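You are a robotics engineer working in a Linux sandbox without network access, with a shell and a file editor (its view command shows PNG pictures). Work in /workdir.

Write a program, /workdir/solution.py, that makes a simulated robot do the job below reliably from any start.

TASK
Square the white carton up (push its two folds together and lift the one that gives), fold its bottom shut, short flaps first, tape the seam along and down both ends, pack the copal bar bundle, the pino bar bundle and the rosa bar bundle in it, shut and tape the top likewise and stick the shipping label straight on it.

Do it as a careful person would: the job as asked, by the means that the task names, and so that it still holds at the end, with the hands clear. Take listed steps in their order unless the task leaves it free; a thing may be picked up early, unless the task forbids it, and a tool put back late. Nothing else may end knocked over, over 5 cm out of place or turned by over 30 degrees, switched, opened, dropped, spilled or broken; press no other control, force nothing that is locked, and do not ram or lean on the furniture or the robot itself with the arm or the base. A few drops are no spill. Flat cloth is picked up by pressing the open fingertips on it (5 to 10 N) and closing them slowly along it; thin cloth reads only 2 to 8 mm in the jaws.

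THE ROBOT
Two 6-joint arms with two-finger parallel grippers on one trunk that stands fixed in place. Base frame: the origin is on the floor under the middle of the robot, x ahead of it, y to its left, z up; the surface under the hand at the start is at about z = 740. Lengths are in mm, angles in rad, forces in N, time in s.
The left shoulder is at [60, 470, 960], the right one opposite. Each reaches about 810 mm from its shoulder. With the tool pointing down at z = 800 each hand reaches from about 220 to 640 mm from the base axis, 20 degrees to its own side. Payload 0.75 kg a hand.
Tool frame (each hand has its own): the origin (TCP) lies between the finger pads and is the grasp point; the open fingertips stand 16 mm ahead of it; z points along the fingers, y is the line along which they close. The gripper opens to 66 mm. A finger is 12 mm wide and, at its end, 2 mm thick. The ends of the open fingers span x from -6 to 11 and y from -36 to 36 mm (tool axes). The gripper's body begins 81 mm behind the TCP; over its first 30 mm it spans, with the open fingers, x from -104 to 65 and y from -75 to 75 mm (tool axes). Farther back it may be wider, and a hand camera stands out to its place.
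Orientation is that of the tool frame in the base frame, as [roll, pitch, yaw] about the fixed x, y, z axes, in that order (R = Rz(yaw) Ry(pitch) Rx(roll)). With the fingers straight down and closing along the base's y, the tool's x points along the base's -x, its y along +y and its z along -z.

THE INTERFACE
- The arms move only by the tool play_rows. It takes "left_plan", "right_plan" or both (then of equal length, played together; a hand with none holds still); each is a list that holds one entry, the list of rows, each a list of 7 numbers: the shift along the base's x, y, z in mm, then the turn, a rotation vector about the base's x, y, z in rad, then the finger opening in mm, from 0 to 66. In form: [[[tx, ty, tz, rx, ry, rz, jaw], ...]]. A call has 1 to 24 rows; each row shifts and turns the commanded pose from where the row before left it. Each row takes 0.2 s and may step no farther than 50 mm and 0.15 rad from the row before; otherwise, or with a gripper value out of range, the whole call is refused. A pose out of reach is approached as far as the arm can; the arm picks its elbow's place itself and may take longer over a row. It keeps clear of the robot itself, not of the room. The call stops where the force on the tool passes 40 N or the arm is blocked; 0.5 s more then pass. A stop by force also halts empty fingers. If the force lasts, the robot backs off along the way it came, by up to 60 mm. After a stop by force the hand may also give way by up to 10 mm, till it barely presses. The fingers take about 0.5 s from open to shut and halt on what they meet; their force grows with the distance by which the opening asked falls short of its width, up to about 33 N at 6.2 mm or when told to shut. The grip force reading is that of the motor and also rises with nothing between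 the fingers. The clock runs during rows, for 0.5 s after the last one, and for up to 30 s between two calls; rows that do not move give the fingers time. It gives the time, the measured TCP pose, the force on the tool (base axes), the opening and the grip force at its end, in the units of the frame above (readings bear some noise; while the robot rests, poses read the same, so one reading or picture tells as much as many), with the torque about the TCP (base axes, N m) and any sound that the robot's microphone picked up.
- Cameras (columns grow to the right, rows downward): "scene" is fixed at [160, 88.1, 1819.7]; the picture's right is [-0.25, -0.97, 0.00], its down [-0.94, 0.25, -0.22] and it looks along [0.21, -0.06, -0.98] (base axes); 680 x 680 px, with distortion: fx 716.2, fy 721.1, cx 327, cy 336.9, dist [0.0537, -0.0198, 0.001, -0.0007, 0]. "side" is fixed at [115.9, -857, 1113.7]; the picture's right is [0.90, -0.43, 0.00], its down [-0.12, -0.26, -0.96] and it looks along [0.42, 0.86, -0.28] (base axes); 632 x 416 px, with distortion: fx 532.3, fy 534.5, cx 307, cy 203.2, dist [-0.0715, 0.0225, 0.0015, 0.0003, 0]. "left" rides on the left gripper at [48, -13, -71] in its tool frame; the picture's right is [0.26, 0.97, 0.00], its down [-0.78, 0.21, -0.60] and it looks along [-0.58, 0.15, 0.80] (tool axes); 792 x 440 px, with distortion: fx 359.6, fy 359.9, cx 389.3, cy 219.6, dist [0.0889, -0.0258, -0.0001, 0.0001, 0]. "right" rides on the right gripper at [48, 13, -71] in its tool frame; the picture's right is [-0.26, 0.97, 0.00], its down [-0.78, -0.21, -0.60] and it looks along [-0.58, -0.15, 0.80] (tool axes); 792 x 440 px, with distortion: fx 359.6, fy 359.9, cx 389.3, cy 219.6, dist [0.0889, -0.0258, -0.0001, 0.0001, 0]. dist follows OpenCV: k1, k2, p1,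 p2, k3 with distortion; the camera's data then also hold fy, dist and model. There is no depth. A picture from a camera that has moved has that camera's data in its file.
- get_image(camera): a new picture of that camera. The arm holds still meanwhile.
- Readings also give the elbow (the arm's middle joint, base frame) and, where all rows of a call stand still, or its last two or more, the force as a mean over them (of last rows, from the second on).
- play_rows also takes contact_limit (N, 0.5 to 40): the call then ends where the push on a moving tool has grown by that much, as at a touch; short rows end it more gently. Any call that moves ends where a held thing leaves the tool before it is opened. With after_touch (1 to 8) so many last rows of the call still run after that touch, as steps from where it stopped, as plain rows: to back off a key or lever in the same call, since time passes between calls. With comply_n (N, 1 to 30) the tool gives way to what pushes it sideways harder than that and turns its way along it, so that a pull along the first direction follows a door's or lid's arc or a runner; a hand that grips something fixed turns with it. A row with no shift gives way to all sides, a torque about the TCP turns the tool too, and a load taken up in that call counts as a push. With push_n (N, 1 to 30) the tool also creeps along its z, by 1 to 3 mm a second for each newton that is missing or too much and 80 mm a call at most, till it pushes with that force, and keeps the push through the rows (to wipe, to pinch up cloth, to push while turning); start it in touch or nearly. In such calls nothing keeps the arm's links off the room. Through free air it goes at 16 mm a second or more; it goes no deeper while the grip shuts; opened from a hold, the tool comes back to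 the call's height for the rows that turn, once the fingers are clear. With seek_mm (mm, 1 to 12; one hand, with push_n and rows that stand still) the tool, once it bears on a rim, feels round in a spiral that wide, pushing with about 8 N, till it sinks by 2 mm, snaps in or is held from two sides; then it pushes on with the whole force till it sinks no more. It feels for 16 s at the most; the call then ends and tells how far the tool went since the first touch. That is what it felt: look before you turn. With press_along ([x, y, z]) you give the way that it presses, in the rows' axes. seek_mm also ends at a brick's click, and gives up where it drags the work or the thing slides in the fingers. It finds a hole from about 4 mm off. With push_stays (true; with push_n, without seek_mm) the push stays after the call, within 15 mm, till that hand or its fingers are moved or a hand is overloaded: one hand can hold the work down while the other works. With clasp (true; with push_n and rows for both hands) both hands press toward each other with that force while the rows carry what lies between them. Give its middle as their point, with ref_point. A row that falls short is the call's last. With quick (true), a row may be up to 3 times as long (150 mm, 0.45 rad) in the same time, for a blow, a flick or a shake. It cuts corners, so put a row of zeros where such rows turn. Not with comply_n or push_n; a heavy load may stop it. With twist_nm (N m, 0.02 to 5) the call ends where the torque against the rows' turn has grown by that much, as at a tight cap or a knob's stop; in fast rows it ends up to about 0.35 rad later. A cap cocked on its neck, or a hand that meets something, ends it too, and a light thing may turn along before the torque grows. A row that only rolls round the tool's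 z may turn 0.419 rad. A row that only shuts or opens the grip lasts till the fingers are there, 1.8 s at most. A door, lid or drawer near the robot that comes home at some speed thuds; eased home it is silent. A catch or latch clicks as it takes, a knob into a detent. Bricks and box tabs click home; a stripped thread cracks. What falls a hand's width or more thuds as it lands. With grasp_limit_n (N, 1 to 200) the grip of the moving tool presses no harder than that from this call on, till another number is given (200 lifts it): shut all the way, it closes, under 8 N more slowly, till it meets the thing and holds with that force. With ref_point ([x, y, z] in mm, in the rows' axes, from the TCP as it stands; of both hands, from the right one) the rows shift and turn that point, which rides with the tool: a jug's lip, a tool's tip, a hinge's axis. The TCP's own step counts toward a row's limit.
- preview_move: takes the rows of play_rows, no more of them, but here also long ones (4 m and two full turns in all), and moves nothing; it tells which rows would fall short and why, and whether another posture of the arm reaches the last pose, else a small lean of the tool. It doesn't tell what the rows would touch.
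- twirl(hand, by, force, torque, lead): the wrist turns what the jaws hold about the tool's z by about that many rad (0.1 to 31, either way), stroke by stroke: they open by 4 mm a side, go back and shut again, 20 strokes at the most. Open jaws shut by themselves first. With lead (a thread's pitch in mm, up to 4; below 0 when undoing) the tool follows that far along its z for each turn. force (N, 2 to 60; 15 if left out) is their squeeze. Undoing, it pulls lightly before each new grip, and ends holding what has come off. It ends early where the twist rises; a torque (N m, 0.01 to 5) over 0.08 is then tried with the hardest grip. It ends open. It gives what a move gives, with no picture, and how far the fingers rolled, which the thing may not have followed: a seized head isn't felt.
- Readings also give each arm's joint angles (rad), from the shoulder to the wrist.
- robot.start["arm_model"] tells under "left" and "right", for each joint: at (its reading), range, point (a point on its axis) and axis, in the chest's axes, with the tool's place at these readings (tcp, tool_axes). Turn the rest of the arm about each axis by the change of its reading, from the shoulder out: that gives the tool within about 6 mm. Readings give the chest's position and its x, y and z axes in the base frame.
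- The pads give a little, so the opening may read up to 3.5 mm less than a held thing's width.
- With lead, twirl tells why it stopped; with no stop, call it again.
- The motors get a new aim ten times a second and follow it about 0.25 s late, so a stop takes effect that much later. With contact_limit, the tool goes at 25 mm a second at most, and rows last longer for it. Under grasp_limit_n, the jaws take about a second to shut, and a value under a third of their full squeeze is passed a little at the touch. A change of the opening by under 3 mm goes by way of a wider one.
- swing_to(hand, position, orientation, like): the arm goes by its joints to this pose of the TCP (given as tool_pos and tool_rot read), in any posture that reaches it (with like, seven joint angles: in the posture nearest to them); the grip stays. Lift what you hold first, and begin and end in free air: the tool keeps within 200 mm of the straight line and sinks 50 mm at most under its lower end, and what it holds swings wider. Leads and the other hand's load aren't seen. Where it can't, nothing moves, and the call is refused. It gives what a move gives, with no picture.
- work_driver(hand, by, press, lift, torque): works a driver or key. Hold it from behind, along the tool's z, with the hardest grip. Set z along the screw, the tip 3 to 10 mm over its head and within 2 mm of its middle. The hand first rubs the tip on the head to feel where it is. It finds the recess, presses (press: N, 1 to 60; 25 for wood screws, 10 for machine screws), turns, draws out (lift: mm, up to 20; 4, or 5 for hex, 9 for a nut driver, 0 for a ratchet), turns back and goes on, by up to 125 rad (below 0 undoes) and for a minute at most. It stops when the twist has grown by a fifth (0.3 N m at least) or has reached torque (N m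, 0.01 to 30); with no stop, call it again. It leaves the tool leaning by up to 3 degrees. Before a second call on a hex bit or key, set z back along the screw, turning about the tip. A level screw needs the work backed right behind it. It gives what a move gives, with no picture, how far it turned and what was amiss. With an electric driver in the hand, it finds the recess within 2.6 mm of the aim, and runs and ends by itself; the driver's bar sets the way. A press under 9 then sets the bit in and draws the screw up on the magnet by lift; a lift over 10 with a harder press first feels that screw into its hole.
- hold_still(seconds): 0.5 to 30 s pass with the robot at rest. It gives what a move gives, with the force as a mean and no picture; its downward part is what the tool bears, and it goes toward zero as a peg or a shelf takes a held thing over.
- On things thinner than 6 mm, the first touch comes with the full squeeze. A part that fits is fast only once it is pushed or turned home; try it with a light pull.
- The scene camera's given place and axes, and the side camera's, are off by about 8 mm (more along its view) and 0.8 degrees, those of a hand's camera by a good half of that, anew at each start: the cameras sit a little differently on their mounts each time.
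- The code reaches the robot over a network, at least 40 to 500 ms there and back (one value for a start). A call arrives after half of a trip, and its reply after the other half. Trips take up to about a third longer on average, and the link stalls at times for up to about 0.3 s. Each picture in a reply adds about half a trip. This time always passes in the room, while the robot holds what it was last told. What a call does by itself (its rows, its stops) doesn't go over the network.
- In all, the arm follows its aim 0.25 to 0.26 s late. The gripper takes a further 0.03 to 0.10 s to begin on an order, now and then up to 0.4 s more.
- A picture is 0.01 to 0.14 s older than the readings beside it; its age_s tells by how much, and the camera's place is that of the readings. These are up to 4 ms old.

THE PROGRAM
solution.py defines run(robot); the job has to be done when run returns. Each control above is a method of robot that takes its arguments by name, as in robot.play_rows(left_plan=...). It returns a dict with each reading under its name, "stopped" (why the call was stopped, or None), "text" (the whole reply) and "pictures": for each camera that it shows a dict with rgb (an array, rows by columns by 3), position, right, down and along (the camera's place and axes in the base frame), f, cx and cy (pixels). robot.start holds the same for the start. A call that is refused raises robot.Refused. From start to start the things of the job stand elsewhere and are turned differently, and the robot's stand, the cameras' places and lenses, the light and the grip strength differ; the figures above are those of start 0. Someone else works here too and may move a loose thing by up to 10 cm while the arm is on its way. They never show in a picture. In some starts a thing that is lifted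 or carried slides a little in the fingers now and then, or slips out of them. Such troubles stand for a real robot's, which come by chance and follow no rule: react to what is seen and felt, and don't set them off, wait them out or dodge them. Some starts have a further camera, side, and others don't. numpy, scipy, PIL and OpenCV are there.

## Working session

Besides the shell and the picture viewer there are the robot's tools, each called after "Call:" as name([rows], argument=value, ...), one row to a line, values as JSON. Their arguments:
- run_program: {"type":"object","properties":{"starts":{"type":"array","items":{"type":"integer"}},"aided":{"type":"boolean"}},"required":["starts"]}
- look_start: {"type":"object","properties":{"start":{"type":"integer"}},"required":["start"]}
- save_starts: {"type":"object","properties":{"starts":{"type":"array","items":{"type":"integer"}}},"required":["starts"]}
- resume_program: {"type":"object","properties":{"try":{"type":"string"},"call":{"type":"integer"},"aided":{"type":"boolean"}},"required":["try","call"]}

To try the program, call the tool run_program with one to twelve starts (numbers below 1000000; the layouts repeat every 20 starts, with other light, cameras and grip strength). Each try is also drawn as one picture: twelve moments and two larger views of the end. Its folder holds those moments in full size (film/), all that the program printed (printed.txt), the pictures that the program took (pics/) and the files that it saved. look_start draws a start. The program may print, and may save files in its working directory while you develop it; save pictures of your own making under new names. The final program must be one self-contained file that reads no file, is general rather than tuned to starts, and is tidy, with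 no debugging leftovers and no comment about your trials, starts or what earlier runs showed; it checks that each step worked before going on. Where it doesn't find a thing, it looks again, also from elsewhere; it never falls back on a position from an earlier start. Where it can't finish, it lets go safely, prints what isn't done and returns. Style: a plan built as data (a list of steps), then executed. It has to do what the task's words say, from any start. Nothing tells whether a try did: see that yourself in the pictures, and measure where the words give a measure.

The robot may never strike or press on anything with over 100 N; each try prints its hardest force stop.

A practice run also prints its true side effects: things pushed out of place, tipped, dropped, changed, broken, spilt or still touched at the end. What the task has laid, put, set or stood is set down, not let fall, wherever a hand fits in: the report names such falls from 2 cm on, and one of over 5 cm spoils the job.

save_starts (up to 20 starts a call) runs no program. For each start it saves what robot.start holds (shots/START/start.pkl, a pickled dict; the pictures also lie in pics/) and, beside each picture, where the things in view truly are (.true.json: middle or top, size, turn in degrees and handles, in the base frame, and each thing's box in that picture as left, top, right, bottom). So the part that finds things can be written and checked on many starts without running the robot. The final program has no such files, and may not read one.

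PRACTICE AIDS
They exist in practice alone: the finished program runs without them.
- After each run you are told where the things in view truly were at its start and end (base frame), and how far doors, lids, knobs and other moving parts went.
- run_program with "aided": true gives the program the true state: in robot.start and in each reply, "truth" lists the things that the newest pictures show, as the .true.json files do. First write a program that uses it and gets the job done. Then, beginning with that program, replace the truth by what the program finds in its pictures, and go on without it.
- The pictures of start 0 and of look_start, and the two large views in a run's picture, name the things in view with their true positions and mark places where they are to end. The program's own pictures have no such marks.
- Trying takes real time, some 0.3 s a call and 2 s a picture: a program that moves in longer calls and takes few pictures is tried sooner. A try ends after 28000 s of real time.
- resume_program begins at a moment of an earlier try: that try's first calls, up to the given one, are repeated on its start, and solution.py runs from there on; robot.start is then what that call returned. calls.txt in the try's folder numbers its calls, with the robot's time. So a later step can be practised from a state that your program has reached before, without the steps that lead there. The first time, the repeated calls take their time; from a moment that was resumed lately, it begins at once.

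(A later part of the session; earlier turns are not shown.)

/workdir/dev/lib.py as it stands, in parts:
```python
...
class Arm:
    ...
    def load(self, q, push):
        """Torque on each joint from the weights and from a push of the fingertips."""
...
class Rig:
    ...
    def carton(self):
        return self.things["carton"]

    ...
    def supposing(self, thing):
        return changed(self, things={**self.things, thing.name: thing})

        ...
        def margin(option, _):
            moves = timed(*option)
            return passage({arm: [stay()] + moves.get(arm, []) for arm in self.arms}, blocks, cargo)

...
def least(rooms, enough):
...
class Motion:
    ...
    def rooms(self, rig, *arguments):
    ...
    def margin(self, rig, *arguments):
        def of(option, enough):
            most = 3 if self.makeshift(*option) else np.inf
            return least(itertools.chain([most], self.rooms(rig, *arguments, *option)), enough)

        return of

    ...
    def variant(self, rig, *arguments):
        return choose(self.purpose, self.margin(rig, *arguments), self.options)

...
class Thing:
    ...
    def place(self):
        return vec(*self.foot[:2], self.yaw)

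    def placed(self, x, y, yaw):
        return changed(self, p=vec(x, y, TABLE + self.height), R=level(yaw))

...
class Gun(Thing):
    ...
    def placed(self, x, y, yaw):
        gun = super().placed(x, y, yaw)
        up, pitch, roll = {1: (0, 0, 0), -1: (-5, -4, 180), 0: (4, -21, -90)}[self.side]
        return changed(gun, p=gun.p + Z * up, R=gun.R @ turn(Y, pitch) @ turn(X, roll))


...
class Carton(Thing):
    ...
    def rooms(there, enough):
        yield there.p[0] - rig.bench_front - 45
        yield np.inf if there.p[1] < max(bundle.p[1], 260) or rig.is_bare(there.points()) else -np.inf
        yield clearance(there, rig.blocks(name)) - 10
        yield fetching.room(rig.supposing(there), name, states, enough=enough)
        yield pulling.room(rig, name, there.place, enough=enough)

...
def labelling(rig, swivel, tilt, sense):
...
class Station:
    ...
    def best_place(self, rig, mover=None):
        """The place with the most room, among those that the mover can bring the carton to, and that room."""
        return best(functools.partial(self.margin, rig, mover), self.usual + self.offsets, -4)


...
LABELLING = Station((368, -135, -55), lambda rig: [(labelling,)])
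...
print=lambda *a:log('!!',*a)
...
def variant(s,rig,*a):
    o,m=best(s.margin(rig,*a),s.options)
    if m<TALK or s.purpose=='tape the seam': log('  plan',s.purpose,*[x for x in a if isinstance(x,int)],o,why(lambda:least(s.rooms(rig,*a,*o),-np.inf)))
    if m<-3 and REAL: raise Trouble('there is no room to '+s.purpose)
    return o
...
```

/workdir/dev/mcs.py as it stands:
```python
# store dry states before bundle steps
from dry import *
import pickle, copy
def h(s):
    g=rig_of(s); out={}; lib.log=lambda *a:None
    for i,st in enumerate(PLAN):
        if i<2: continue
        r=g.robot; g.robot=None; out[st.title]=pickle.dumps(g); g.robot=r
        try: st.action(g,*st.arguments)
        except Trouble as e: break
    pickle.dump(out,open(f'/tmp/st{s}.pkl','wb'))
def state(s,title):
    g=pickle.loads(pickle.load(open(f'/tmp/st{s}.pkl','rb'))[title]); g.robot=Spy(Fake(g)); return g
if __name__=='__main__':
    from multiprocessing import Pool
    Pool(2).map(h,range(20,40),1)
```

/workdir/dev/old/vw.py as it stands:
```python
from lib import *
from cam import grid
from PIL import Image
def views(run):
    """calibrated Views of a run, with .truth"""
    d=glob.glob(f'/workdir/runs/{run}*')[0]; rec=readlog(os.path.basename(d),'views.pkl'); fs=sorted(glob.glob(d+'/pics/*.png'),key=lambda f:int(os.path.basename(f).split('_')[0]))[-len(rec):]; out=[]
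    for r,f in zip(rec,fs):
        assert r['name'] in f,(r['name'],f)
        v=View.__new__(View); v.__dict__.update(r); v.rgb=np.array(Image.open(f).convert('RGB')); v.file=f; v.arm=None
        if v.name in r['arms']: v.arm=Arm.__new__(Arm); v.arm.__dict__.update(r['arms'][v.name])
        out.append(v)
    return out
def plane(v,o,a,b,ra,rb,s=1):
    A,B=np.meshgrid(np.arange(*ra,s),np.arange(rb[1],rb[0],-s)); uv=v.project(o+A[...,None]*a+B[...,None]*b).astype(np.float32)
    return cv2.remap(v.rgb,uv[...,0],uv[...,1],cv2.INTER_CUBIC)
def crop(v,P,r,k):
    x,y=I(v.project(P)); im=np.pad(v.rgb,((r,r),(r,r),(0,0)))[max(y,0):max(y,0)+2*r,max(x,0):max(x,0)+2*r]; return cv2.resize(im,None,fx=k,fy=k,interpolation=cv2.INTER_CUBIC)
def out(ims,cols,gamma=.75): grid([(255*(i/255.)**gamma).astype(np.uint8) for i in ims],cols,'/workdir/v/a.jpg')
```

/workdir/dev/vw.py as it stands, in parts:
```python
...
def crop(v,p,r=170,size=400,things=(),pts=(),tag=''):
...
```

```bash
cd /workdir/dev; cat mc.py; ls /tmp/st*.pkl | head -30; cat src/50_start*; sed -n 1,300p src/40_things.py
```

```text
from mcs import *
import builtins; P_=builtins.print
def cases(s,title,name,count):
    g=state(s,title); rng=np.random.default_rng(s); b=g.things[name]; k=0
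    for _ in range(300):
        m=b.placed(*b.place+rng.uniform(40,100)*heading(rng.uniform(0,360))+Z*rng.uniform(-15,15))
        if clearance(m,g.blocks(name)+[STAND])>8 and m.points()[:,0].min()>g.bench_front-40:
            yield g.supposing(m); k+=1
            if k==count: return
def h(s):
    lib.log=lambda *a:None; out=[]
    for name in BUNDLES:
        for g in cases(s,f'pack the {name} bundle',name,6):
            r=fetching.room(g,name,slot(g,name),enough=-3.01); b=g.things[name]
            out.append((s,name,r>-3,b.place.round(),{n:round(clearance(b,t.blocks())) for n,t in g.things.items() if n!=name and clearance(b,t.blocks())<59}))
    return out
if __name__=='__main__':
    from multiprocessing import Pool
    R=sum(Pool(2).map(h,range(20,40),1),[]); P_(np.mean([r[2] for r in R]))
    pickle.dump(R,open('/tmp/mc.pkl','wb'))
    for r in R:
        if not r[2]: P_(*r[:2],*r[3:])
/tmp/st20.pkl
/tmp/st21.pkl
/tmp/st22.pkl
/tmp/st23.pkl
/tmp/st24.pkl
/tmp/st25.pkl
/tmp/st26.pkl
/tmp/st27.pkl
/tmp/st28.pkl
/tmp/st29.pkl
/tmp/st30.pkl
/tmp/st31.pkl
/tmp/st32.pkl
/tmp/st33.pkl
/tmp/st34.pkl
/tmp/st35.pkl
/tmp/st36.pkl
/tmp/st37.pkl
/tmp/st38.pkl
/tmp/st39.pkl
# ---------------------------------------------------------------- steps: getting ready

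BUNDLES = "copal", "pino", "rosa"
BENCH_MIDDLE = vec(560, -110, 780)
LOOKOUTS = ((460, 160, 1080, 30), (260, 320, 1000, -10), (260, 140, 1100, -170),
            (340, 240, 1020, -100), (450, 300, 950, -120), (280, 480, 960, -40))


def check(good, complaint):
    if not good:
        raise Trouble(complaint)


def approach(rig, name, motion, *arguments, free=None):
    """Go to where a motion begins and look at the named thing again; give the motion's other phases."""
    for _ in range(4):
        before, variant = rig.things[name], motion.variant(rig, *arguments)
        first = next(motion.phases(rig, *arguments, *variant))
        rig.go(first)
        locate(rig, name, rig.glance(*first), free)
        if norm(rig.things[name].points(1000) - before.points(1000)).max() < 18:
            first, *rest = motion.phases(rig, *arguments, *variant)
            rig.go({arm: [changed(route[-1], hop=False)] for arm, route in first.items()})
            return rest
    raise Trouble(f"the {name} does not stay in its place")


def calibrate(rig):
    """Look at the bench from several postures and find the errors of joints and cameras."""
    rig.album = []
    for arm in rig.arms:
        rig.swing(arm, vec(380, 200 * arm.side - 40, 1060), DOWN)
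    for x, y, z, roll in LOOKOUTS:
        places = {arm: vec(x, y * arm.side - 40, z) for arm in rig.arms}
        rig.travel({arm: Way(p, gaze(arm, p, BENCH_MIDDLE, roll), 66) for arm, p in places.items()})
        rig.call("hold_still", seconds=0.5)
        rig.album += [rig.look(arm.name) for arm in rig.arms]
    rig.park(*rig.arms)
    rig.album += rig.glance()
    goals = [arm.ik(*arm.goal) - arm.offsets for arm in rig.arms]
    rig.camera_errors, miss = fit_errors(rig.album, rig.arms)
    for arm, q in zip(rig.arms, goals):
        arm.goal = arm.fk(q + arm.offsets)
    check(miss < 0.002, "the pictures do not agree")


def align(rig, view):
    """Correct a fixed camera's error by the outlines of the things."""
    scenery = changed(Thing("scenery", view.p), parts=[block.moved(-view.p, np.eye(3)) for block in rig.blocks()])
    seen = fit(scenery, [view], [], (8, 8, 8, 0.8, 0.8, 0.8))
    rig.camera_errors[view.name] -= np.r_[seen.p - view.p, rotvec(seen.R)]


def survey(rig):
    """Find the things on the bench, and the bench's height and extent."""
    views, rig.album = rig.album + [rig.look(arm.name) for arm in rig.arms], []
    rig.whites = {name: white_of([v for v in views if v.name == name]) for name in rig.camera_errors}
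    views = [view.develop(rig.whites[view.name]) for view in views if view.name != "side"]
    rig.things, heights = {}, []
    for thing in Gun("gun"), Feeder("feeder"), Carton("carton"), Leaflet("leaflet"), *map(Bundle, BUNDLES):
        others, doubted = rig.blocks(), 0 if thing.name in BUNDLES else 3   # the bundles have one outline
        found = recognise(sightings(thing, views, others), views, others, doubted)
        for y in -150, 150, -400:
            if not found:
                views += overview(rig, vec(480, y, TABLE))
                found = recognise(sightings(thing, views, others), views, others, doubted)
        check(found or thing.name == "leaflet", f"the {thing.name} is not to be seen")
        if found:
            heights.append(fit(rig.note(found), views, others, (3, 3, 6), reaches=(8, 4)).p[2] - thing.p[2])
    shift = -Z * np.median(heights)
    rig.shift_origin(shift)
    for view in views:
        view.p = view.p + shift
    for name, thing in rig.things.items():
        thing = changed(thing, p=thing.foot + Z * thing.height)
        rig.note(fit(thing, views, rig.blocks(name), (3, 3, 0, 0, 0, 1), reaches=(6, 4)))
    if "side" in rig.fixed_cameras:   # it has too few features in common with the other cameras
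        align(rig, rig.look("side"))
    rig.things["gun"].home = rig.things["gun"].place
    rig.bare = evidence(views, BENCH_GRID, "bench", rig.blocks()) > 0


# ---------------------------------------------------------------- the things

PALE = "card wrap pino rosa"
STEEL = PALE + " copal slate blue"


@functools.lru_cache(64)
def grid_of(parts, step):
    return np.concatenate([part.points(step) for part in parts])


class Thing:
    """Something made of parts. Marks are level patches of colour by which it is first spotted."""

    parts = marks = ()
    yaws = range(-180, 180, 5)
    spread = 10, 10, 1.5, 0, 0, 4   # how far it may be shifted and turned from where it is expected
    height = 0                      # of its origin, as it lies on the bench at first

    def __init__(self, name, p=None, R=np.eye(3)):
        self.name, self.p, self.R = name, Z * (TABLE + self.height) if p is None else p, R

    def blocks(self):
        return [part.moved(self.p, self.R) for part in self.parts]

    def firm_blocks(self):
        return self.blocks()

    def guises(self):
        """The ways in which it may lie, wherever that is."""
        return [self]

    def points(self, step=20):
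        return self.p + grid_of(self.parts, step) @ self.R.T

    @property
    def yaw(self):
        return yaw_of(self.R[:, 0])

    @property
    def foot(self):
        return vec(*self.p[:2], TABLE)

    @property
    def place(self):
        return vec(*self.foot[:2], self.yaw)

    def placed(self, x, y, yaw):
        return changed(self, p=vec(x, y, TABLE + self.height), R=level(yaw))

    def shifted(self, shift):
        return changed(self, p=self.p + shift)

    def sliding(self, place, bend=1):
        """Its states on a way to a place; with a bend over 1 it goes along x first, under 1 along y."""
        return [self.placed(*(self.place + (place - self.place) * t ** vec(1 / bend, bend, 1))) for t in fractions(8)]

    def nudged(self, x, axes):
        return changed(self, p=self.p + axes @ x[:3], R=spin(axes @ np.radians(x[3:6])) @ self.R)

    def grip(self, tip, R):
        """A place of the fingertips and a turn of the tool, in the thing's own axes."""
        return (tip - self.p) @ self.R, self.R.T @ R

    def gripped(self, grip, off=NO_PUSH, **way):
        """The way at which a hand has that grip on it, or is off it by a shift."""
        return Way(tip=self.p + self.R @ grip[0] + off, R=self.R @ grip[1], **way)

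    def brought(self, grip, **way):
        """The way at which a hand with that grip has brought it here."""
        return self.gripped(grip, leaves=self, **way)

    def held(self, tip, tool, grip):
        """The thing, where it is in that grip with the fingertips there and the tool turned so."""
        R = tool @ grip[1].T
        return changed(self, p=tip - R @ grip[0], R=R)


class Bundle(Thing):
    yaws = range(-90, 90, 4)
    top = "band"   # what it shows upward: its band, the orange stripes of its underside, or a plain flank
    flat = Block((0, 0, 12.5), (86.5, 17, 12), PALE + " copal")
    on_edge = Block((0, 0, 17), (86.5, 12, 17), PALE + " copal")

    def guises(self):
        return [changed(self, top=top) for top in ("band", "stripes", "flank")]

    @property
    def parts(self):
        return self.on_edge if self.top == "flank" else self.flat,

    @property
    def marks(self):
        if self.top == "flank":
            return Block((0, 0, 28), (83, 9, 0), PALE),
        if self.top == "stripes":
            stripes = (Block((0, y, 24), (70, 2, 0), "bench tape") for y in (12, -12))
            return Block((0, 0, 24), (83, 6, 0), PALE), *stripes
        return Block((0, 0, 20), (83, 13, 0), PALE + " copal"), Block((0, 0, 20), (20, 13, 0), self.name)


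class Label(Thing):
    """Its x points from the edge that overhangs the feeder to the far edge."""

    parts = Block((0, 0, 0), (45, 30, 0.1), "card"),


class Feeder(Thing):
    outlet = vec(-38, 0, 75)
    parts = Block((4.5, 0, 37), (54, 59, 37), "slate black"), Label.parts[0].moved(outlet, np.eye(3))
    marks = (Block((30, 0, 75), (24, 55, 0), "slate"), Block((-20, 46, 75), (25, 10, 0), "slate"),
             Block((-20, -46, 75), (25, 10, 0), "slate"), Block(outlet, (41, 26, 0), "card"))

    @property
    def label(self):
        return Label("label", self.p + self.R @ self.outlet, self.R)


class Leaflet(Thing):
    yaws = range(-40, 41, 3)
    parts = Block((-21, 0, 132.5), (1, 210, 151), "card", turn(Y, 30)),
    marks = (Block((-80, 0, 0), (15, 205, 0), PALE),
             Block((-80, 228, 0), (16, 12, 0), "bench"), Block((-80, -228, 0), (16, 12, 0), "bench"))


class Gun(Thing):
    """The tape gun. Its x runs along the handle to the head, its z along the roll's axle."""

    height = 27
    home = None                                  # its place at first
    hold = vec(44, 0, -16), leaning(X, 51, Z)    # the grip in which it hangs
    firmness = 1.0                               # how hard it is pressed on, against the usual
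    pries = False                                # whether pressing it on pries the jaws open
    side = 1                                     # -1 if it has fallen on the wrong side, 0 if on edge
    roller = vec(235, -34, 0)
    parts = (Block((5, 0, 0), (63, 10.5, 16), "red"), Drum((130, 26.5, 0), (53, 53, 26), "tape"),
             Drum((130, 26.5, 28), (37, 37, 2), "red"), Drum(roller, (12, 12, 27), "black slate tape"),
             Block((200, 6.5, 0), (52, 0.3, 24), "tape", level(-62.7)),
             Block((112, 9, -27), (57, 30, 0.7), STEEL))

    @property
    def marks(self):
        if not self.side:
            return Block((-3, 0, 41), (50, 13, 0), "red"), Block((132, 0, 98), (25, 20, 0), "tape")
        if self.side < 0:
            return (Block((-3, 0, 38), (50, 9, 0), "red"), Block((115, -9, 55), (40, 18, 0), STEEL),
                    Block((130, -64, 53), (25, 8, 0), "red tape"))
        return (Block((5, 0, 40), (58, 9, 0), "red"), Drum((130, 26.5, 53), (33, 33, 0), "red"),
                Drum((130, 26.5, 53), (50, 50, 0), "red tape"))

    @property
    def nose(self):
        return self.p + self.R @ self.roller

    @property
    def hangs(self):
        return norm(self.R - self.placed(*self.place).R).max() > 0.4

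    @property
    def homed(self):
        return changed(self, side=1).placed(*self.home)

    @property
    def astray(self):
        return norm(self.points(1000) - self.homed.points(1000)).mean() > 30

    def guises(self):
        return [changed(self, side=side) for side in (1, -1, 0)]

    def placed(self, x, y, yaw):
        gun = super().placed(x, y, yaw)
        up, pitch, roll = {1: (0, 0, 0), -1: (-5, -4, 180), 0: (4, -21, -90)}[self.side]
        return changed(gun, p=gun.p + Z * up, R=gun.R @ turn(Y, pitch) @ turn(X, roll))


CARD = 3.6
LENGTH, WIDTH, FLAP = 210.0, 130.0, 65.0                  # inner sizes
END, SIDE = LENGTH / 2 + CARD / 2, WIDTH / 2 + CARD / 2   # from the middle to the middle of a wall
LONG_CREASE, SHORT_CREASE = 48.0, 44.0                    # from the middle to the flaps' creases
BOTTOM, TOP = 0, 1
LONG, SHORT = slice(0, 4, 2), slice(1, 4, 2)


@functools.lru_cache(64)
def carton_parts(opened, folds):
    """The four walls, the four bottom flaps and the four top flaps."""
    reach = WIDTH * vec(cos(opened), 0, sin(opened))
    left, right = vec(-LENGTH, 0, -WIDTH) / 2, vec(LENGTH, 0, -WIDTH) / 2
    corners = left, right, right + reach, left + reach, left
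    walls, flaps = [], ([], [])
    for i, (a, b) in enumerate(zip(corners, corners[1:])):
        half, along = norm(b - a) / 2, unit(b - a)
        inward, crease = vec(-along[2], 0, along[0]), (LONG_CREASE, SHORT_CREASE)[i % 2]
        middle = (a + b - inward * CARD) / 2
        walls.append(Block(middle, (half, crease, CARD / 2), PALE, vec(along, Y, inward).T))
        for end, out in enumerate((-Y, Y)):
            c, s = cos(folds[4 * end + i]), sin(folds[4 * end + i])
            axes = vec(along, out * c + inward * s, inward * c - out * s)
            flaps[end].append(Block(middle + out * crease + axes[1] * FLAP / 2,
                                    (half - 3, FLAP / 2, CARD / 2), PALE, axes.T))
    return *walls, *flaps[BOTTOM], *flaps[TOP]


class Carton(Thing):
    """Its x runs along it, y from bottom to top, z from the front wall to the back wall."""

    yaws = range(-150, -9, 3)
    height = WIDTH / 2 + CARD   # its origin is the middle that it has when square
    opened = 2.0                # angle between the front wall and the end walls
    flaps = np.zeros((2, 4))    # folded inward, by end and wall

    @property
    def parts(self):
        return carton_parts(self.opened, tuple(self.flaps.flat))

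    def firm_blocks(self):
        return self.folded(LONG, -150).blocks()

    @property
    def marks(self):
        if self.opened < 45:
            return Block((WIDTH / 2, 0, 10), (165, 108, 0), "card"),
        return Block((0, 0, 45), (END, SIDE if self.stands else 110, 0), PALE + " tape"),

    @property
    def spread(self):
        if self.stands:
            return 10, 10, 1.5, 1, 1, 4, 2, *[1.5 if self.folds.min() > 80 else 6, 1.5] * 2
        return 10, 10, 1, 0, 0, 4, 1 + self.opened / 20

    @property
    def flat(self):
        return self.opened < 7

    @property
    def stands(self):
        return abs(self.R[2, 1]) > 0.7

    @property
    def upper(self):
        return TOP if self.R[2, 1] > 0 else BOTTOM

    @property
    def folds(self):
        return self.flaps[self.upper]

    @property
    def rim(self):
        """Height of the upper long creases over the bench."""
        return 2 * LONG_CREASE + (CARD / 2 if self.upper == TOP else FLAP)

    @property
    def yaw(self):
        """Heading of the long axis, toward the robot's right."""
        return wrap(super().yaw + 70, 180) - 70

    @property
    def foot(self):
        middle = self.p + self.stands * self.R[:, 0] * WIDTH / 2 * cos(self.opened)
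        return vec(*middle[:2], TABLE)

    @property
    def axes(self):
        """The foot, the long axis and the level axis across it, which points away from the robot."""
        return self.foot, heading(self.yaw), heading(self.yaw + 90)

    def wall(self, outward):
        """The number of the wall that faces that way."""
        return int(np.argmax(vec(-Z, X, Z, -X) @ (outward @ self.R)))

    def fold(self, outward):
        """How far the upper flap of that wall is folded in."""
        return self.folds[self.wall(outward)]

    def on_flap(self, outward, angle, radius):
        """A point on the upper flap of that wall, were it folded so far, and the normal of its outer face."""
        wall = self.blocks()[self.wall(outward)]
        hinge = vec(*wall.p[:2], TABLE + self.rim - LONG_CREASE + wall.half[1])
        outward = heading(yaw_of(-wall.R[:, 2]))
        return hinge + radius * (Z * cos(angle) - outward * sin(angle)), outward * cos(angle) + Z * sin(angle)

    def placed(self, x, y, yaw):
        R = level(yaw - self.yaw)
        return changed(self, p=vec(x, y, TABLE) + R @ (self.p - self.foot), R=R @ self.R)

    def rolled(self, x, y, swivel, roll, lift=0):
        """Rolled about its long axis and turned about the upright, with its lowest edge lift over the bench."""
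        carton = changed(self, p=vec(x, y, 0), R=level(swivel) @ turn(self.axes[1], roll) @ self.R)
        return carton.shifted(Z * (TABLE + lift - carton.points(1000)[:, 2].min()))

    def folded(self, which, angle):
        flaps = self.flaps.copy()
        flaps[self.upper, which] = angle
        return changed(self, flaps=flaps)

    def nudged(self, x, axes):
        carton = self.folded(slice(4), self.folds + x[7:11])
        return changed(Thing.nudged(carton, x, axes), opened=self.opened + x[6])
```

```bash
cd /workdir/dev; export OMP_NUM_THREADS=1; cat mcs.py; cat > t1.py <<'E'
from mc import *
import lib
for s in range(20,40):
    g=state(s,'stick the label on')
    f=g.things['feeder']
    rs={}
    for o in labelling.options:
        r=least(labelling.rooms(g,*o),-99)
        rs[o[0]]=max(rs.get(o[0],-999),r)
    P_(s,'feeder',f.place.round(),'carton',g.carton.place.round(),{k:round(v) for k,v in rs.items()},labelling.variant(g))
E
timeout 500 python3 t1.py 2>&1 | tail -22
```

```text
# store dry states before bundle steps
from dry import *
import pickle, copy
def h(s):
    g=rig_of(s); out={}; lib.log=lambda *a:None
    for i,st in enumerate(PLAN):
        if i<2: continue
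        r=g.robot; g.robot=None; out[st.title]=pickle.dumps(g); g.robot=r
        try: st.action(g,*st.arguments)
        except Trouble as e: break
    pickle.dump(out,open(f'/tmp/st{s}.pkl','wb'))
def state(s,title):
    g=pickle.loads(pickle.load(open(f'/tmp/st{s}.pkl','rb'))[title]); g.robot=Spy(Fake(g)); return g
if __name__=='__main__':
    from multiprocessing import Pool
    Pool(2).map(h,range(20,40),1)
20 feeder [544. 131.   2.] carton [ 355. -150.  -46.] {0: 20, -15: 25, 15: 15, -30: -2, -37: 8} (0, 58, 1)
21 feeder [587. 170. -15.] carton [ 337. -186.  -52.] {0: 18, -15: -15, 15: 10, -30: 22, -37: 20} (0, 58, 1)
22 feeder [509. 106.   2.] carton [ 337. -186.  -52.] {0: 18, -15: 5, 15: 10, -30: 22, -37: 20} (0, 58, 1)
23 feeder [506. 140.  37.] carton [ 337. -186.  -52.] {0: 18, -15: 4, 15: -42, -30: 22, -37: 20} (0, 58, 1)
24 feeder [516. 192.  18.] carton [ 337. -186.  -52.] {0: 18, -15: 2, 15: 10, -30: 22, -37: 20} (0, 58, 1)
25 feeder [664.  49.  -5.] carton [ 355. -150.  -46.] {0: 20, -15: 23, 15: 15, -30: -12, -37: 15} (0, 58, 1)
26 feeder [520. 192.  13.] carton [ 337. -186.  -52.] {0: 18, -15: -8, 15: 10, -30: 11, -37: 20} (0, 58, 1)
27 feeder [568. 111.   9.] carton [ 337. -186.  -52.] {0: 18, -15: -5, 15: 10, -30: 14, -37: 20} (0, 58, 1)
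28 feeder [651. 138. -14.] carton [ 355. -150.  -46.] {0: 20, -15: -14, 15: 15, -30: -15, -37: 20} (0, 58, 1)
29 feeder [579.  35.  -0.] carton [ 337. -186.  -52.] {0: 18, -15: 13, 15: 10, -30: 22, -37: 20} (0, 58, 1)
30 feeder [536. 165.  14.] carton [ 337. -186.  -52.] {0: 18, -15: -9, 15: 10, -30: 10, -37: 20} (0, 58, 1)
31 feeder [558.  26.  -5.] carton [ 355. -150.  -46.] {0: 20, -15: 15, 15: 11, -30: -12, -37: -11} (0, 58, 1)
32 feeder [558. -25.  11.] carton [ 355. -150.  -46.] {0: -22, -15: -14, 15: -54, -30: -2, -37: 8} (-37, 65, 1)
33 feeder [549.  11.   2.] carton [ 355. -150.  -46.] {0: 7, -15: 7, 15: -9, -30: -8, -37: 15} (-37, 65, 1)
34 feeder [570.  46.  -5.] carton [ 337. -186.  -52.] {0: 18, -15: 10, 15: 10, -30: 22, -37: -14} (0, 58, 1)
35 feeder [566. 160. -26.] carton [ 355. -150.  -46.] {0: 20, -15: 25, 15: 15, -30: -2, -37: 20} (0, 58, 1)
36 feeder [585.  83. -16.] carton [ 337. -186.  -52.] {0: 18, -15: 5, 15: 10, -30: 22, -37: 20} (0, 58, 1)
37 feeder [589. 224. -18.] carton [ 355. -150.  -46.] {0: 20, -15: 21, 15: 15, -30: 4, -37: 20} (0, 58, 1)
38 feeder [551. 180.  -3.] carton [ 337. -186.  -52.] {0: 18, -15: -4, 15: 10, -30: -41, -37: 20} (0, 58, 1)
39 feeder [531. 123.  15.] carton [ 337. -186.  -52.] {0: 18, -15: -7, 15: 10, -30: 12, -37: 20} (0, 58, 1)
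```

```bash
cd /workdir/dev; export OMP_NUM_THREADS=1; cat > t1.py <<'E'
from mc import *
import lib,time
full=list(labelling.options)
for s in (32,33,31):
  for drop in ((-37,),(-37,-30)):
    labelling.options=[o for o in full if o[0] not in drop]
    g=state(s,'place the carton to label it')
    t=time.time()
    pl,more=LABELLING.best_place(g,clasping)
    P_(s,drop,g.carton.place.round(),round(LABELLING.margin(g,None,g.carton.place,-4)),pl,round(more),labelling.variant(g.supposing(g.carton.placed(*pl))),round(time.time()-t))
E
timeout 500 python3 t1.py 2>&1 | tail -22; cd ..; ls runs | grep -E '_(12|13|32|33|52|53|72|73|92|93|112|113|132|133)$'; for r in 076_72 076_73 077_92 077_93 078_92 078_93 083_112 083_113; do [ -d runs/$r ] && (echo $r; grep -i "stick the label" runs/$r/*.txt | head -3); done
```

```text
choose work [368 -153 -55] m-3 8s
plan stick the label on (-30,65,1) m1 l.t[436 -105 808][2,11]
32 (-37,) [ 355. -150.  -46.] -2 [ 368. -153.  -55.] -3 (-30, 65, 1) 8
choose work [368 -171 -43] m-3 5s
plan stick the label on (-15,58,1) m4 l.t[425 -110 808][1,11]
32 (-37, -30) [ 355. -150.  -46.] -10 [ 368. -171.  -43.] -3 (-15, 58, 1) 5
choose work [368 -135 -55] m-3 9s
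33 (-37,) [ 355. -150.  -46.] 7 [ 368. -135.  -55.] -3 (-30, 65, 1) 10
choose work [368 -135 -55] m-3 8s
plan stick the label on (0,58,1) m-1 l.t[307 -48 788][2,7]
33 (-37, -30) [ 355. -150.  -46.] 7 [ 368. -135.  -55.] -3 (0, 58, 1) 8
choose work [368 -135 -55] m-3 7s
31 (-37,) [ 355. -150.  -46.] 20 [ 368. -135.  -55.] -3 (0, 58, 1) 7
choose work [368 -135 -55] m-3 7s
31 (-37, -30) [ 355. -150.  -46.] 20 [ 368. -135.  -55.] -3 (0, 58, 1) 7
```

```bash
cd /workdir/dev; export OMP_NUM_THREADS=1; cat lb.py; ls -d ../*/ ; ls ../runs | head -5; ls ../runs | tail -60 | tr '\n' ' '; python3 lb.py 083 2>&1 | tail -40
```

```text
# lb.py RUN..: label truth through the label step
from vw import *
import re
for d in sorted(sum((glob.glob(f'/workdir/runs/{r}*') for r in sys.argv[1:]),[])):
    txt=open(d+'/out.txt').read(); m=re.search(r'stick_label #(\d+)',txt)
    if not m: continue
    g=loads(d+'/marks.pkl')[-1]['rig']; s=''; last=None
    for e in loads(d+'/log.pkl'):
        if e['n']>int(m[1]) and e['control']=='play_rows':
            g.left,g.right=g.arms=e['arms']; g.robot=Spy.__new__(Spy); g.robot.truth=e['truth']; t=g.true('label'); L=g.left; c=g.true('carton')
            if last is not None and (norm(t.p-last.p)>1.5 or t.yaw!=last.yaw or t.tilt!=last.tilt): s+=f" | {e['n']} {I((t.p-L.tip)@L.pose[1])} h{wrap(t.yaw-yaw_of(L.pose[1][:,2])):.0f} c{wrap(t.yaw-c.yaw):.0f} t{t.tilt} w{L.width}"
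            last=t
    log(d[-11:-8]+d[-3:].replace('t','_'),s)
../__pycache__/
../dev/
../pics/
../runs/
../shots/
../start0/
../v/
002_start0
003_start2
003_start4
004_start4
005_start4
077_start91 077_start92 077_start93 077_start94 077_start95 078_start100 078_start101 078_start102 078_start103 078_start104 078_start105 078_start110 078_start86 078_start96 078_start97 078_start98 078_start99 079_start86 080_start98 081_start86 082_start101 083_start106 083_start107 083_start108 083_start109 083_start111 083_start112 083_start113 083_start114 083_start115 083_start116 083_start119 083_start86 084_start117 084_start118 084_start120 084_start121 084_start122 084_start123 084_start124 084_start125 084_start126 084_start127 084_start128 084_start129 085_start40 085_start43 085_start45 086_start130 086_start131 086_start132 086_start133 086_start134 086_start135 086_start136 086_start137 086_start138 086_start139 086_start140 086_start141 83_106 | 467 [0 -2 30] h-0 c65 t36 w0.0 | 468 [1 -2 30] h-0 c65 t36 w0.0 | 469 [-1 -5 30] h0 c-0 t38 w0.0 | 471 [0 15 26] h0 c0 t3 w0.0 | 472 [0 15 25] h0 c0 t0 w0.0 | 473 [-60 -19 208] h0 c-0 t0 w8.1
83_108 | 601 [1 -1 27] h-0 c36 t29 w0.2 | 602 [1 -1 26] h-0 c36 t28 w0.2 | 603 [0 -6 26] h0 c-0 t33 w0.2 | 604 [0 -6 26] h0 c-0 t32 w0.2 | 605 [1 10 24] h0 c-0 t0 w0.2 | 607 [-62 -45 196] h0 c-0 t0 w8.3 | 609 [-62 -43 198] h-1 c-1 t0 w8.3
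83_109 | 517 [2 -2 31] h1 c49 t36 w0.0 | 518 [2 -1 31] h1 c49 t36 w0.0 | 519 [2 -2 31] h1 c1 t39 w0.0 | 521 [2 17 27] h1 c0 t1 w0.0 | 522 [2 18 27] h1 c0 t0 w0.0 | 523 [-63 -20 206] h1 c0 t0 w8.1
83_111 | 497 [0 -3 33] h0 c39 t36 w0.0 | 498 [1 -3 33] h1 c39 t36 w0.0 | 499 [3 -2 31] h1 c0 t39 w0.0 | 501 [1 16 27] h1 c0 t1 w0.0 | 502 [2 18 27] h1 c1 t0 w0.0 | 503 [-70 -23 202] h2 c1 t0 w8.1 | 505 [-71 -21 203] h1 c0 t0 w8.1
83_112 | 570 [21 -5 23] h42 c57 t29 w0.3 | 571 [21 -3 24] h42 c57 t28 w0.3 | 572 [24 0 24] h137 c138 t122 w0.3 | 573 [24 -5 25] h34 c-6 t41 w0.3 | 574 [25 -6 25] h42 c1 t32 w0.3 | 575 [24 -4 24] h42 c2 t27 w0.3 | 576 [22 -5 22] h42 c2 t57 w0.3 | 577 [21 -40 214] h48 c8 t2 w8.4 | 578 [22 -38 216] h48 c8 t0 w8.4 | 579 [22 -38 217] h47 c7 t0 w8.4
83_113 | 502 [-17 3 24] h27 c47 t29 w0.0 | 503 [-17 2 24] h26 c46 t28 w0.0 | 504 [-15 -3 23] h148 c142 t123 w0.0 | 505 [-16 4 22] h14 c-15 t47 w0.0 | 506 [-16 5 21] h27 c0 t32 w0.0 | 507 [-15 -13 19] h27 c0 t12 w0.0 | 508 [-14 -12 20] h27 c0 t9 w0.3 | 509 [10 35 212] h27 c1 t0 w8.4 | 510 [11 37 214] h27 c1 t0 w8.4 | 511 [12 36 215] h26 c1 t0 w8.4
83_114 | 603 [0 -2 28] h0 c42 t36 w0.2 | 604 [0 0 28] h1 c42 t35 w0.2 | 605 [-1 -3 29] h0 c-0 t39 w0.2 | 607 [-1 15 25] h-0 c-0 t1 w0.2 | 608 [-1 17 24] h-0 c-0 t0 w0.2 | 609 [-70 -24 201] h-0 c-0 t0 w8.5
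83_115 | 554 [0 -2 28] h0 c20 t36 w0.2 | 555 [-1 -2 28] h0 c20 t36 w0.2 | 556 [1 -3 30] h-0 c9 t35 w0.2 | 557 [1 -3 30] h1 c1 t40 w0.2 | 558 [1 19 26] h1 c1 t0 w0.2 | 560 [-69 -20 200] h1 c1 t0 w8.4 | 561 [-69 -20 202] h-0 c-0 t0 w8.4
83_116 | 494 [1 -2 31] h0 c37 t35 w0.0 | 495 [1 -1 31] h0 c37 t35 w0.0 | 496 [3 -4 31] h1 c0 t38 w0.0 | 498 [3 16 28] h1 c0 t2 w0.0 | 499 [2 17 27] h1 c1 t0 w0.0 | 500 [-56 -16 209] h0 c1 t0 w8.2
83_119 | 491 [2 1 33] h1 c68 t37 w0.2 | 492 [2 1 33] h2 c69 t37 w0.2 | 493 [0 -3 29] h2 c2 t39 w0.2 | 495 [0 15 24] h2 c2 t1 w0.2 | 496 [0 16 24] h2 c2 t0 w0.2 | 497 [-61 -21 206] h2 c2 t0 w8.4
083_86 | 689 [4 -2 28] h1 c61 t36 w0.4 | 690 [4 -2 28] h0 c60 t36 w0.4 | 691 [0 -3 28] h0 c-0 t38 w0.4 | 693 [0 14 26] h0 c0 t3 w0.4 | 694 [0 14 24] h0 c0 t2 w0.4 | 695 [-65 -21 203] h0 c0 t2 w8.4 | 696 [-66 -20 204] h0 c0 t0 w8.4
```

```bash
cd /workdir; ls runs/086_start132 runs/086_start132/pics | tail -32; tail -32 runs/086_start132/calls.txt | cut -c1-330; grep -n '"stick the label on", (' dev/final_084.py dev/final_086.py; cd dev; python3 lb.py 076_start72 077_start92 077_start93 076_start73 074_start73 2>&1 | tail
```

```text
483_left.json
483_left.png
484_right.json
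484_right.png
504_scene.json
504_scene.png
505_side.json
505_side.png
506_right.json
506_right.png
511_scene.json
511_scene.png
512_side.json
512_side.png
513_left.json
513_left.png
514_right.json
514_right.png
518_scene.json
518_scene.png
519_side.json
519_side.png
520_left.json
520_left.png
536_scene.json
536_scene.png
537_side.json
537_side.png
538_left.json
538_left.png
539_right.json
539_right.png
481 909.7 s hold_still
482 909.8 s get_image
483 910.1 s get_image
484 910.3 s get_image
485 910.6 s get_image
486 916.2 s play_rows
487 919.7 s play_rows
488 920.9 s hold_still
489 921.0 s get_image
490 921.3 s get_image
491 921.5 s get_image
492 922.5 s play_rows
493 928.5 s play_rows
494 929.4 s play_rows
495 934.9 s play_rows
496 940.3 s play_rows
497 941.7 s play_rows
498 945.4 s play_rows
499 948.4 s play_rows
500 952.6 s play_rows
501 958.2 s play_rows
502 960.2 s play_rows
503 965.7 s play_rows
504 970.3 s play_rows
505 971.4 s hold_still
506 971.5 s get_image
507 971.8 s get_image
508 972.1 s get_image
509 972.3 s get_image
510 975.9 s play_rows
511 978.2 s play_rows
512 981.9 s play_rows
dev/final_084.py:2198:@Motion("stick the label on", (0, -15, 15, -30, -37), (65, 58), (1, -1), touches=("feeder", "carton"))
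dev/final_086.py:2229:@Motion("stick the label on", (0, -15, 15, -30, -37), (65, 58), (1, -1), touches=("feeder", "carton"))
074_73 | 508 [2 -3 28] h1 c49 t37 w0.4 | 509 [2 -2 28] h1 c49 t36 w0.4 | 510 [0 -4 27] h1 c1 t39 w0.4 | 512 [0 15 22] h1 c1 t0 w0.4 | 514 [-67 -22 201] h1 c1 t0 w8.2
076_72 | 510 [14 -3 25] h29 c58 t29 w0.4 | 511 [14 -3 24] h28 c57 t28 w0.4 | 512 [17 0 27] h158 c141 t123 w0.4 | 513 [17 -4 28] h21 c-9 t39 w0.4 | 514 [16 -5 28] h29 c2 t32 w0.4 | 515 [16 14 26] h29 c2 t13 w0.4 | 516 [15 14 26] h29 c2 t10 w0.4 | 517 [-9 -37 218] h28 c2 t0 w8.6
077_92 | 543 [-12 4 25] h28 c65 t29 w0.2 | 544 [-12 3 25] h28 c65 t28 w0.2 | 545 [-14 -2 26] h150 c158 t122 w0.2 | 546 [-13 5 26] h18 c-8 t42 w0.2 | 547 [-14 6 25] h28 c2 t31 w0.2 | 548 [-13 -12 23] h28 c2 t13 w0.2 | 549 [-13 -11 23] h28 c2 t11 w0.2 | 550 [-5 40 218] h28 c2 t1 w8.2 | 551 [-5 40 220] h28 c2 t0 w8.2
077_93 | 520 [2 -1 30] h1 c49 t38 w0.0 | 521 [3 0 30] h1 c49 t36 w0.0 | 522 [1 -2 29] h1 c1 t39 w0.0 | 524 [0 17 25] h1 c1 t3 w0.0 | 525 [0 17 25] h1 c2 t0 w0.0 | 526 [-68 -20 202] h1 c1 t0 w8.1 | 528 [-70 -19 204] h0 c1 t0 w8.1
```

```bash
cd /workdir; export OMP_NUM_THREADS=1; python3 - <<'E'
import json,numpy as np,glob
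for r in ('086_start132','086_start133'):
  for f in sorted(glob.glob(f'runs/{r}/pics/*_left.json'))[-3:]:
    j=json.load(open(f)); C=np.array([j['right'],j['down'],j['along']]).T
    M=np.array([[0.26,0.97,0],[-0.78,0.21,-0.6],[-0.58,0.15,0.8]]).T
    R=C@np.linalg.inv(M); z=R[:,2]
    print(f,(np.array(j['position'])-R@[48,-13,-71]).round(),np.degrees(np.arctan2(z[1],z[0])).round(),np.degrees(np.arcsin(-z[2])).round(),R[:,0].round(2))
E
cat dev/sh.py | head -30; ls runs/086_start132; ls runs/086_start132/film; grep -i -E "feeder|label|carton" runs/086_start132/*.txt | head
```

```text
runs/086_start132/pics/513_left.json [ 178.   69. 1069.] -70.0 68.0 [-0.59  0.72 -0.34]
runs/086_start132/pics/520_left.json [454.  -5. 899.] -24.0 25.0 [ 0.4   0.91 -0.01]
runs/086_start132/pics/538_left.json [ 267.   40. 1070.] -90.0 72.0 [-0.41  0.86 -0.27]
runs/086_start133/pics/558_left.json [ 179.   68. 1072.] -63.0 68.0 [-0.55  0.74 -0.37]
runs/086_start133/pics/565_left.json [433.  32. 904.] -37.0 25.0 [0.6  0.79 0.03]
runs/086_start133/pics/582_left.json [ 266.   41. 1072.] -79.0 73.0 [-0.37  0.88 -0.28]
# sh.py RUN_start cols size names...
import sys; from PIL import Image, ImageDraw; import glob,os
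r=sys.argv[1].replace('_','_start'); cols=int(sys.argv[2]); S=int(sys.argv[3]); ims=[]
for n in sys.argv[4:]:
    box=None
    if '@' in n: n,b=n.split('@'); box=tuple(map(int,b.split(',')))
    f=glob.glob(f'/workdir/runs/{r}/pics/{n}_*.png')[0]; im=Image.open(f).convert('RGB')
    if box: im=im.crop(box)
    k=S/max(im.size); im=im.resize((int(im.width*k),int(im.height*k)),Image.BICUBIC); ImageDraw.Draw(im).text((3,3),os.path.basename(f),fill=(255,255,0)); ims.append(im)
rows=[ims[i:i+cols] for i in range(0,len(ims),cols)]; H=[max(i.height for i in r) for r in rows]
W=Image.new('RGB',(cols*S,sum(H)))
for j,r in enumerate(rows):
    for i,im in enumerate(r): W.paste(im,(i*S,sum(H[:j])))
W.save('/workdir/v/a.jpg',quality=85)
calls.txt
film
film.png
pics
printed.txt
solution.py
00_0s.png
01_93s.png
02_183s.png
03_336s.png
04_469s.png
05_579s.png
06_641s.png
07_679s.png
08_712s.png
09_798s.png
10_910s.png
11_982s.png
runs/086_start132/printed.txt:The carton is packed, taped and labelled.
```

```bash
cd /workdir; export OMP_NUM_THREADS=1; python3 dev/sh.py 086_132 2 700 520 536 538 539 2>&1 | tail -3
```

```text
(no output)
```

View /workdir/v/a.jpg

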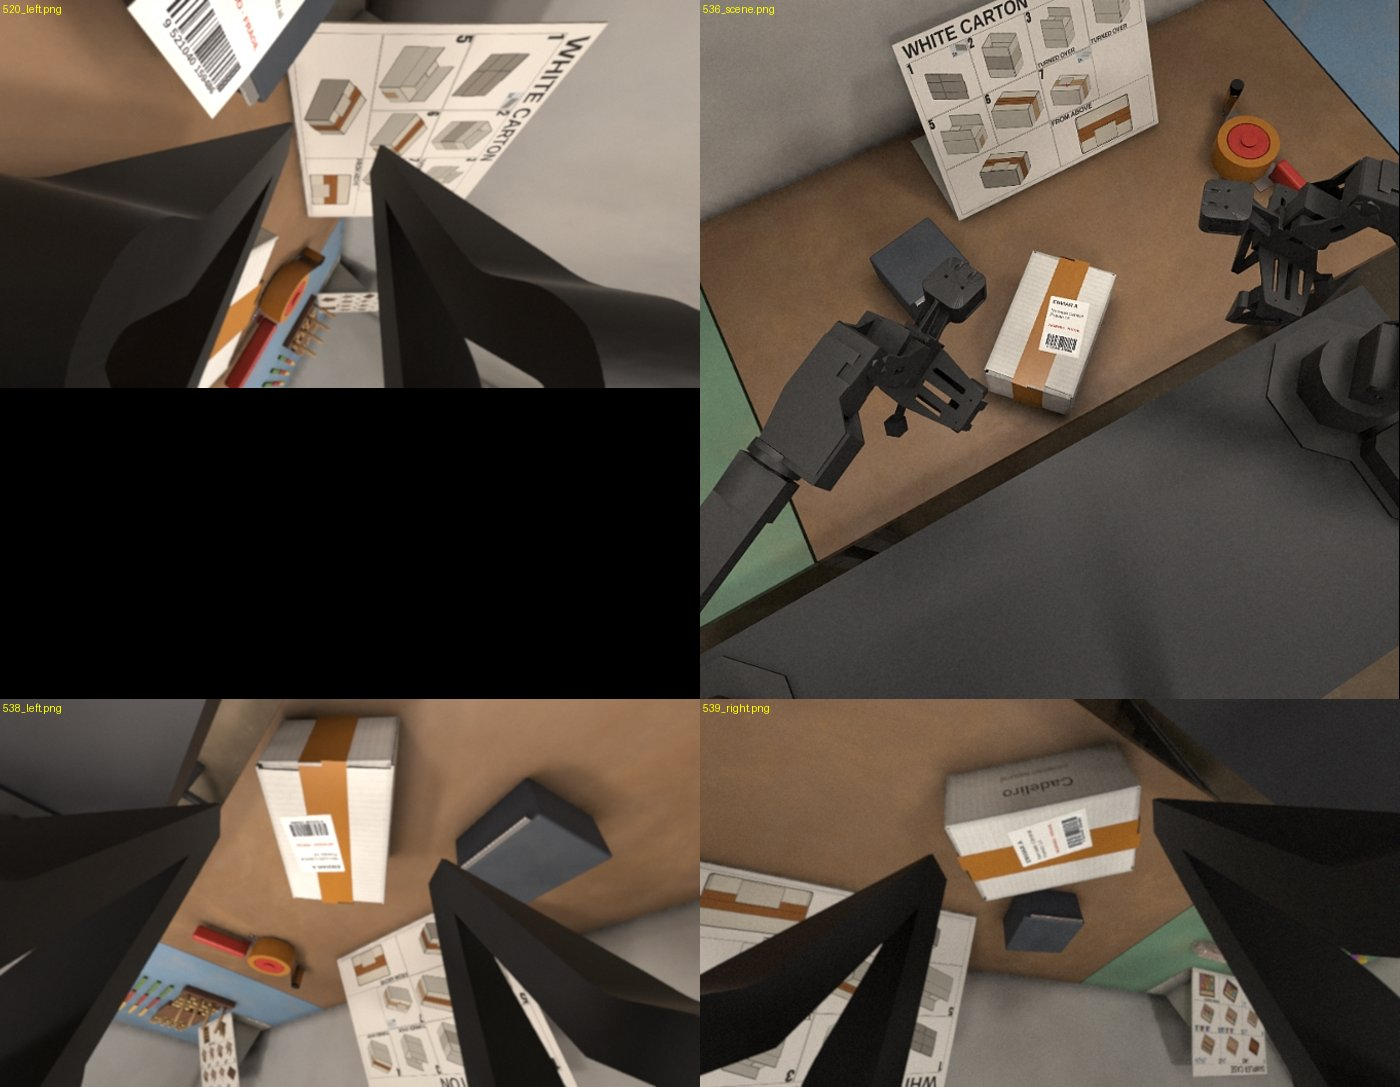

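```bash
cd /workdir; export OMP_NUM_THREADS=1; ls runs/086_start133/pics | tail -8; python3 - <<'E'
from PIL import Image
import glob
a=Image.open('runs/086_start132/pics/536_scene.png').crop((250,220,440,410)).resize((700,700),Image.BICUBIC)
f=sorted(glob.glob('runs/086_start133/pics/*_scene.png'))[-1]
b=Image.open(f); print(f,b.size); b=b.crop((190,190,490,490)).resize((700,700),Image.BICUBIC)
W=Image.new('RGB',(1400,700)); W.paste(a,(0,0)); W.paste(b,(700,0)); W.save('v/a.jpg',quality=88)
E
```

```text
580_scene.json
580_scene.png
581_side.json
581_side.png
582_left.json
582_left.png
583_right.json
583_right.png
runs/086_start133/pics/580_scene.png (680, 680)
```

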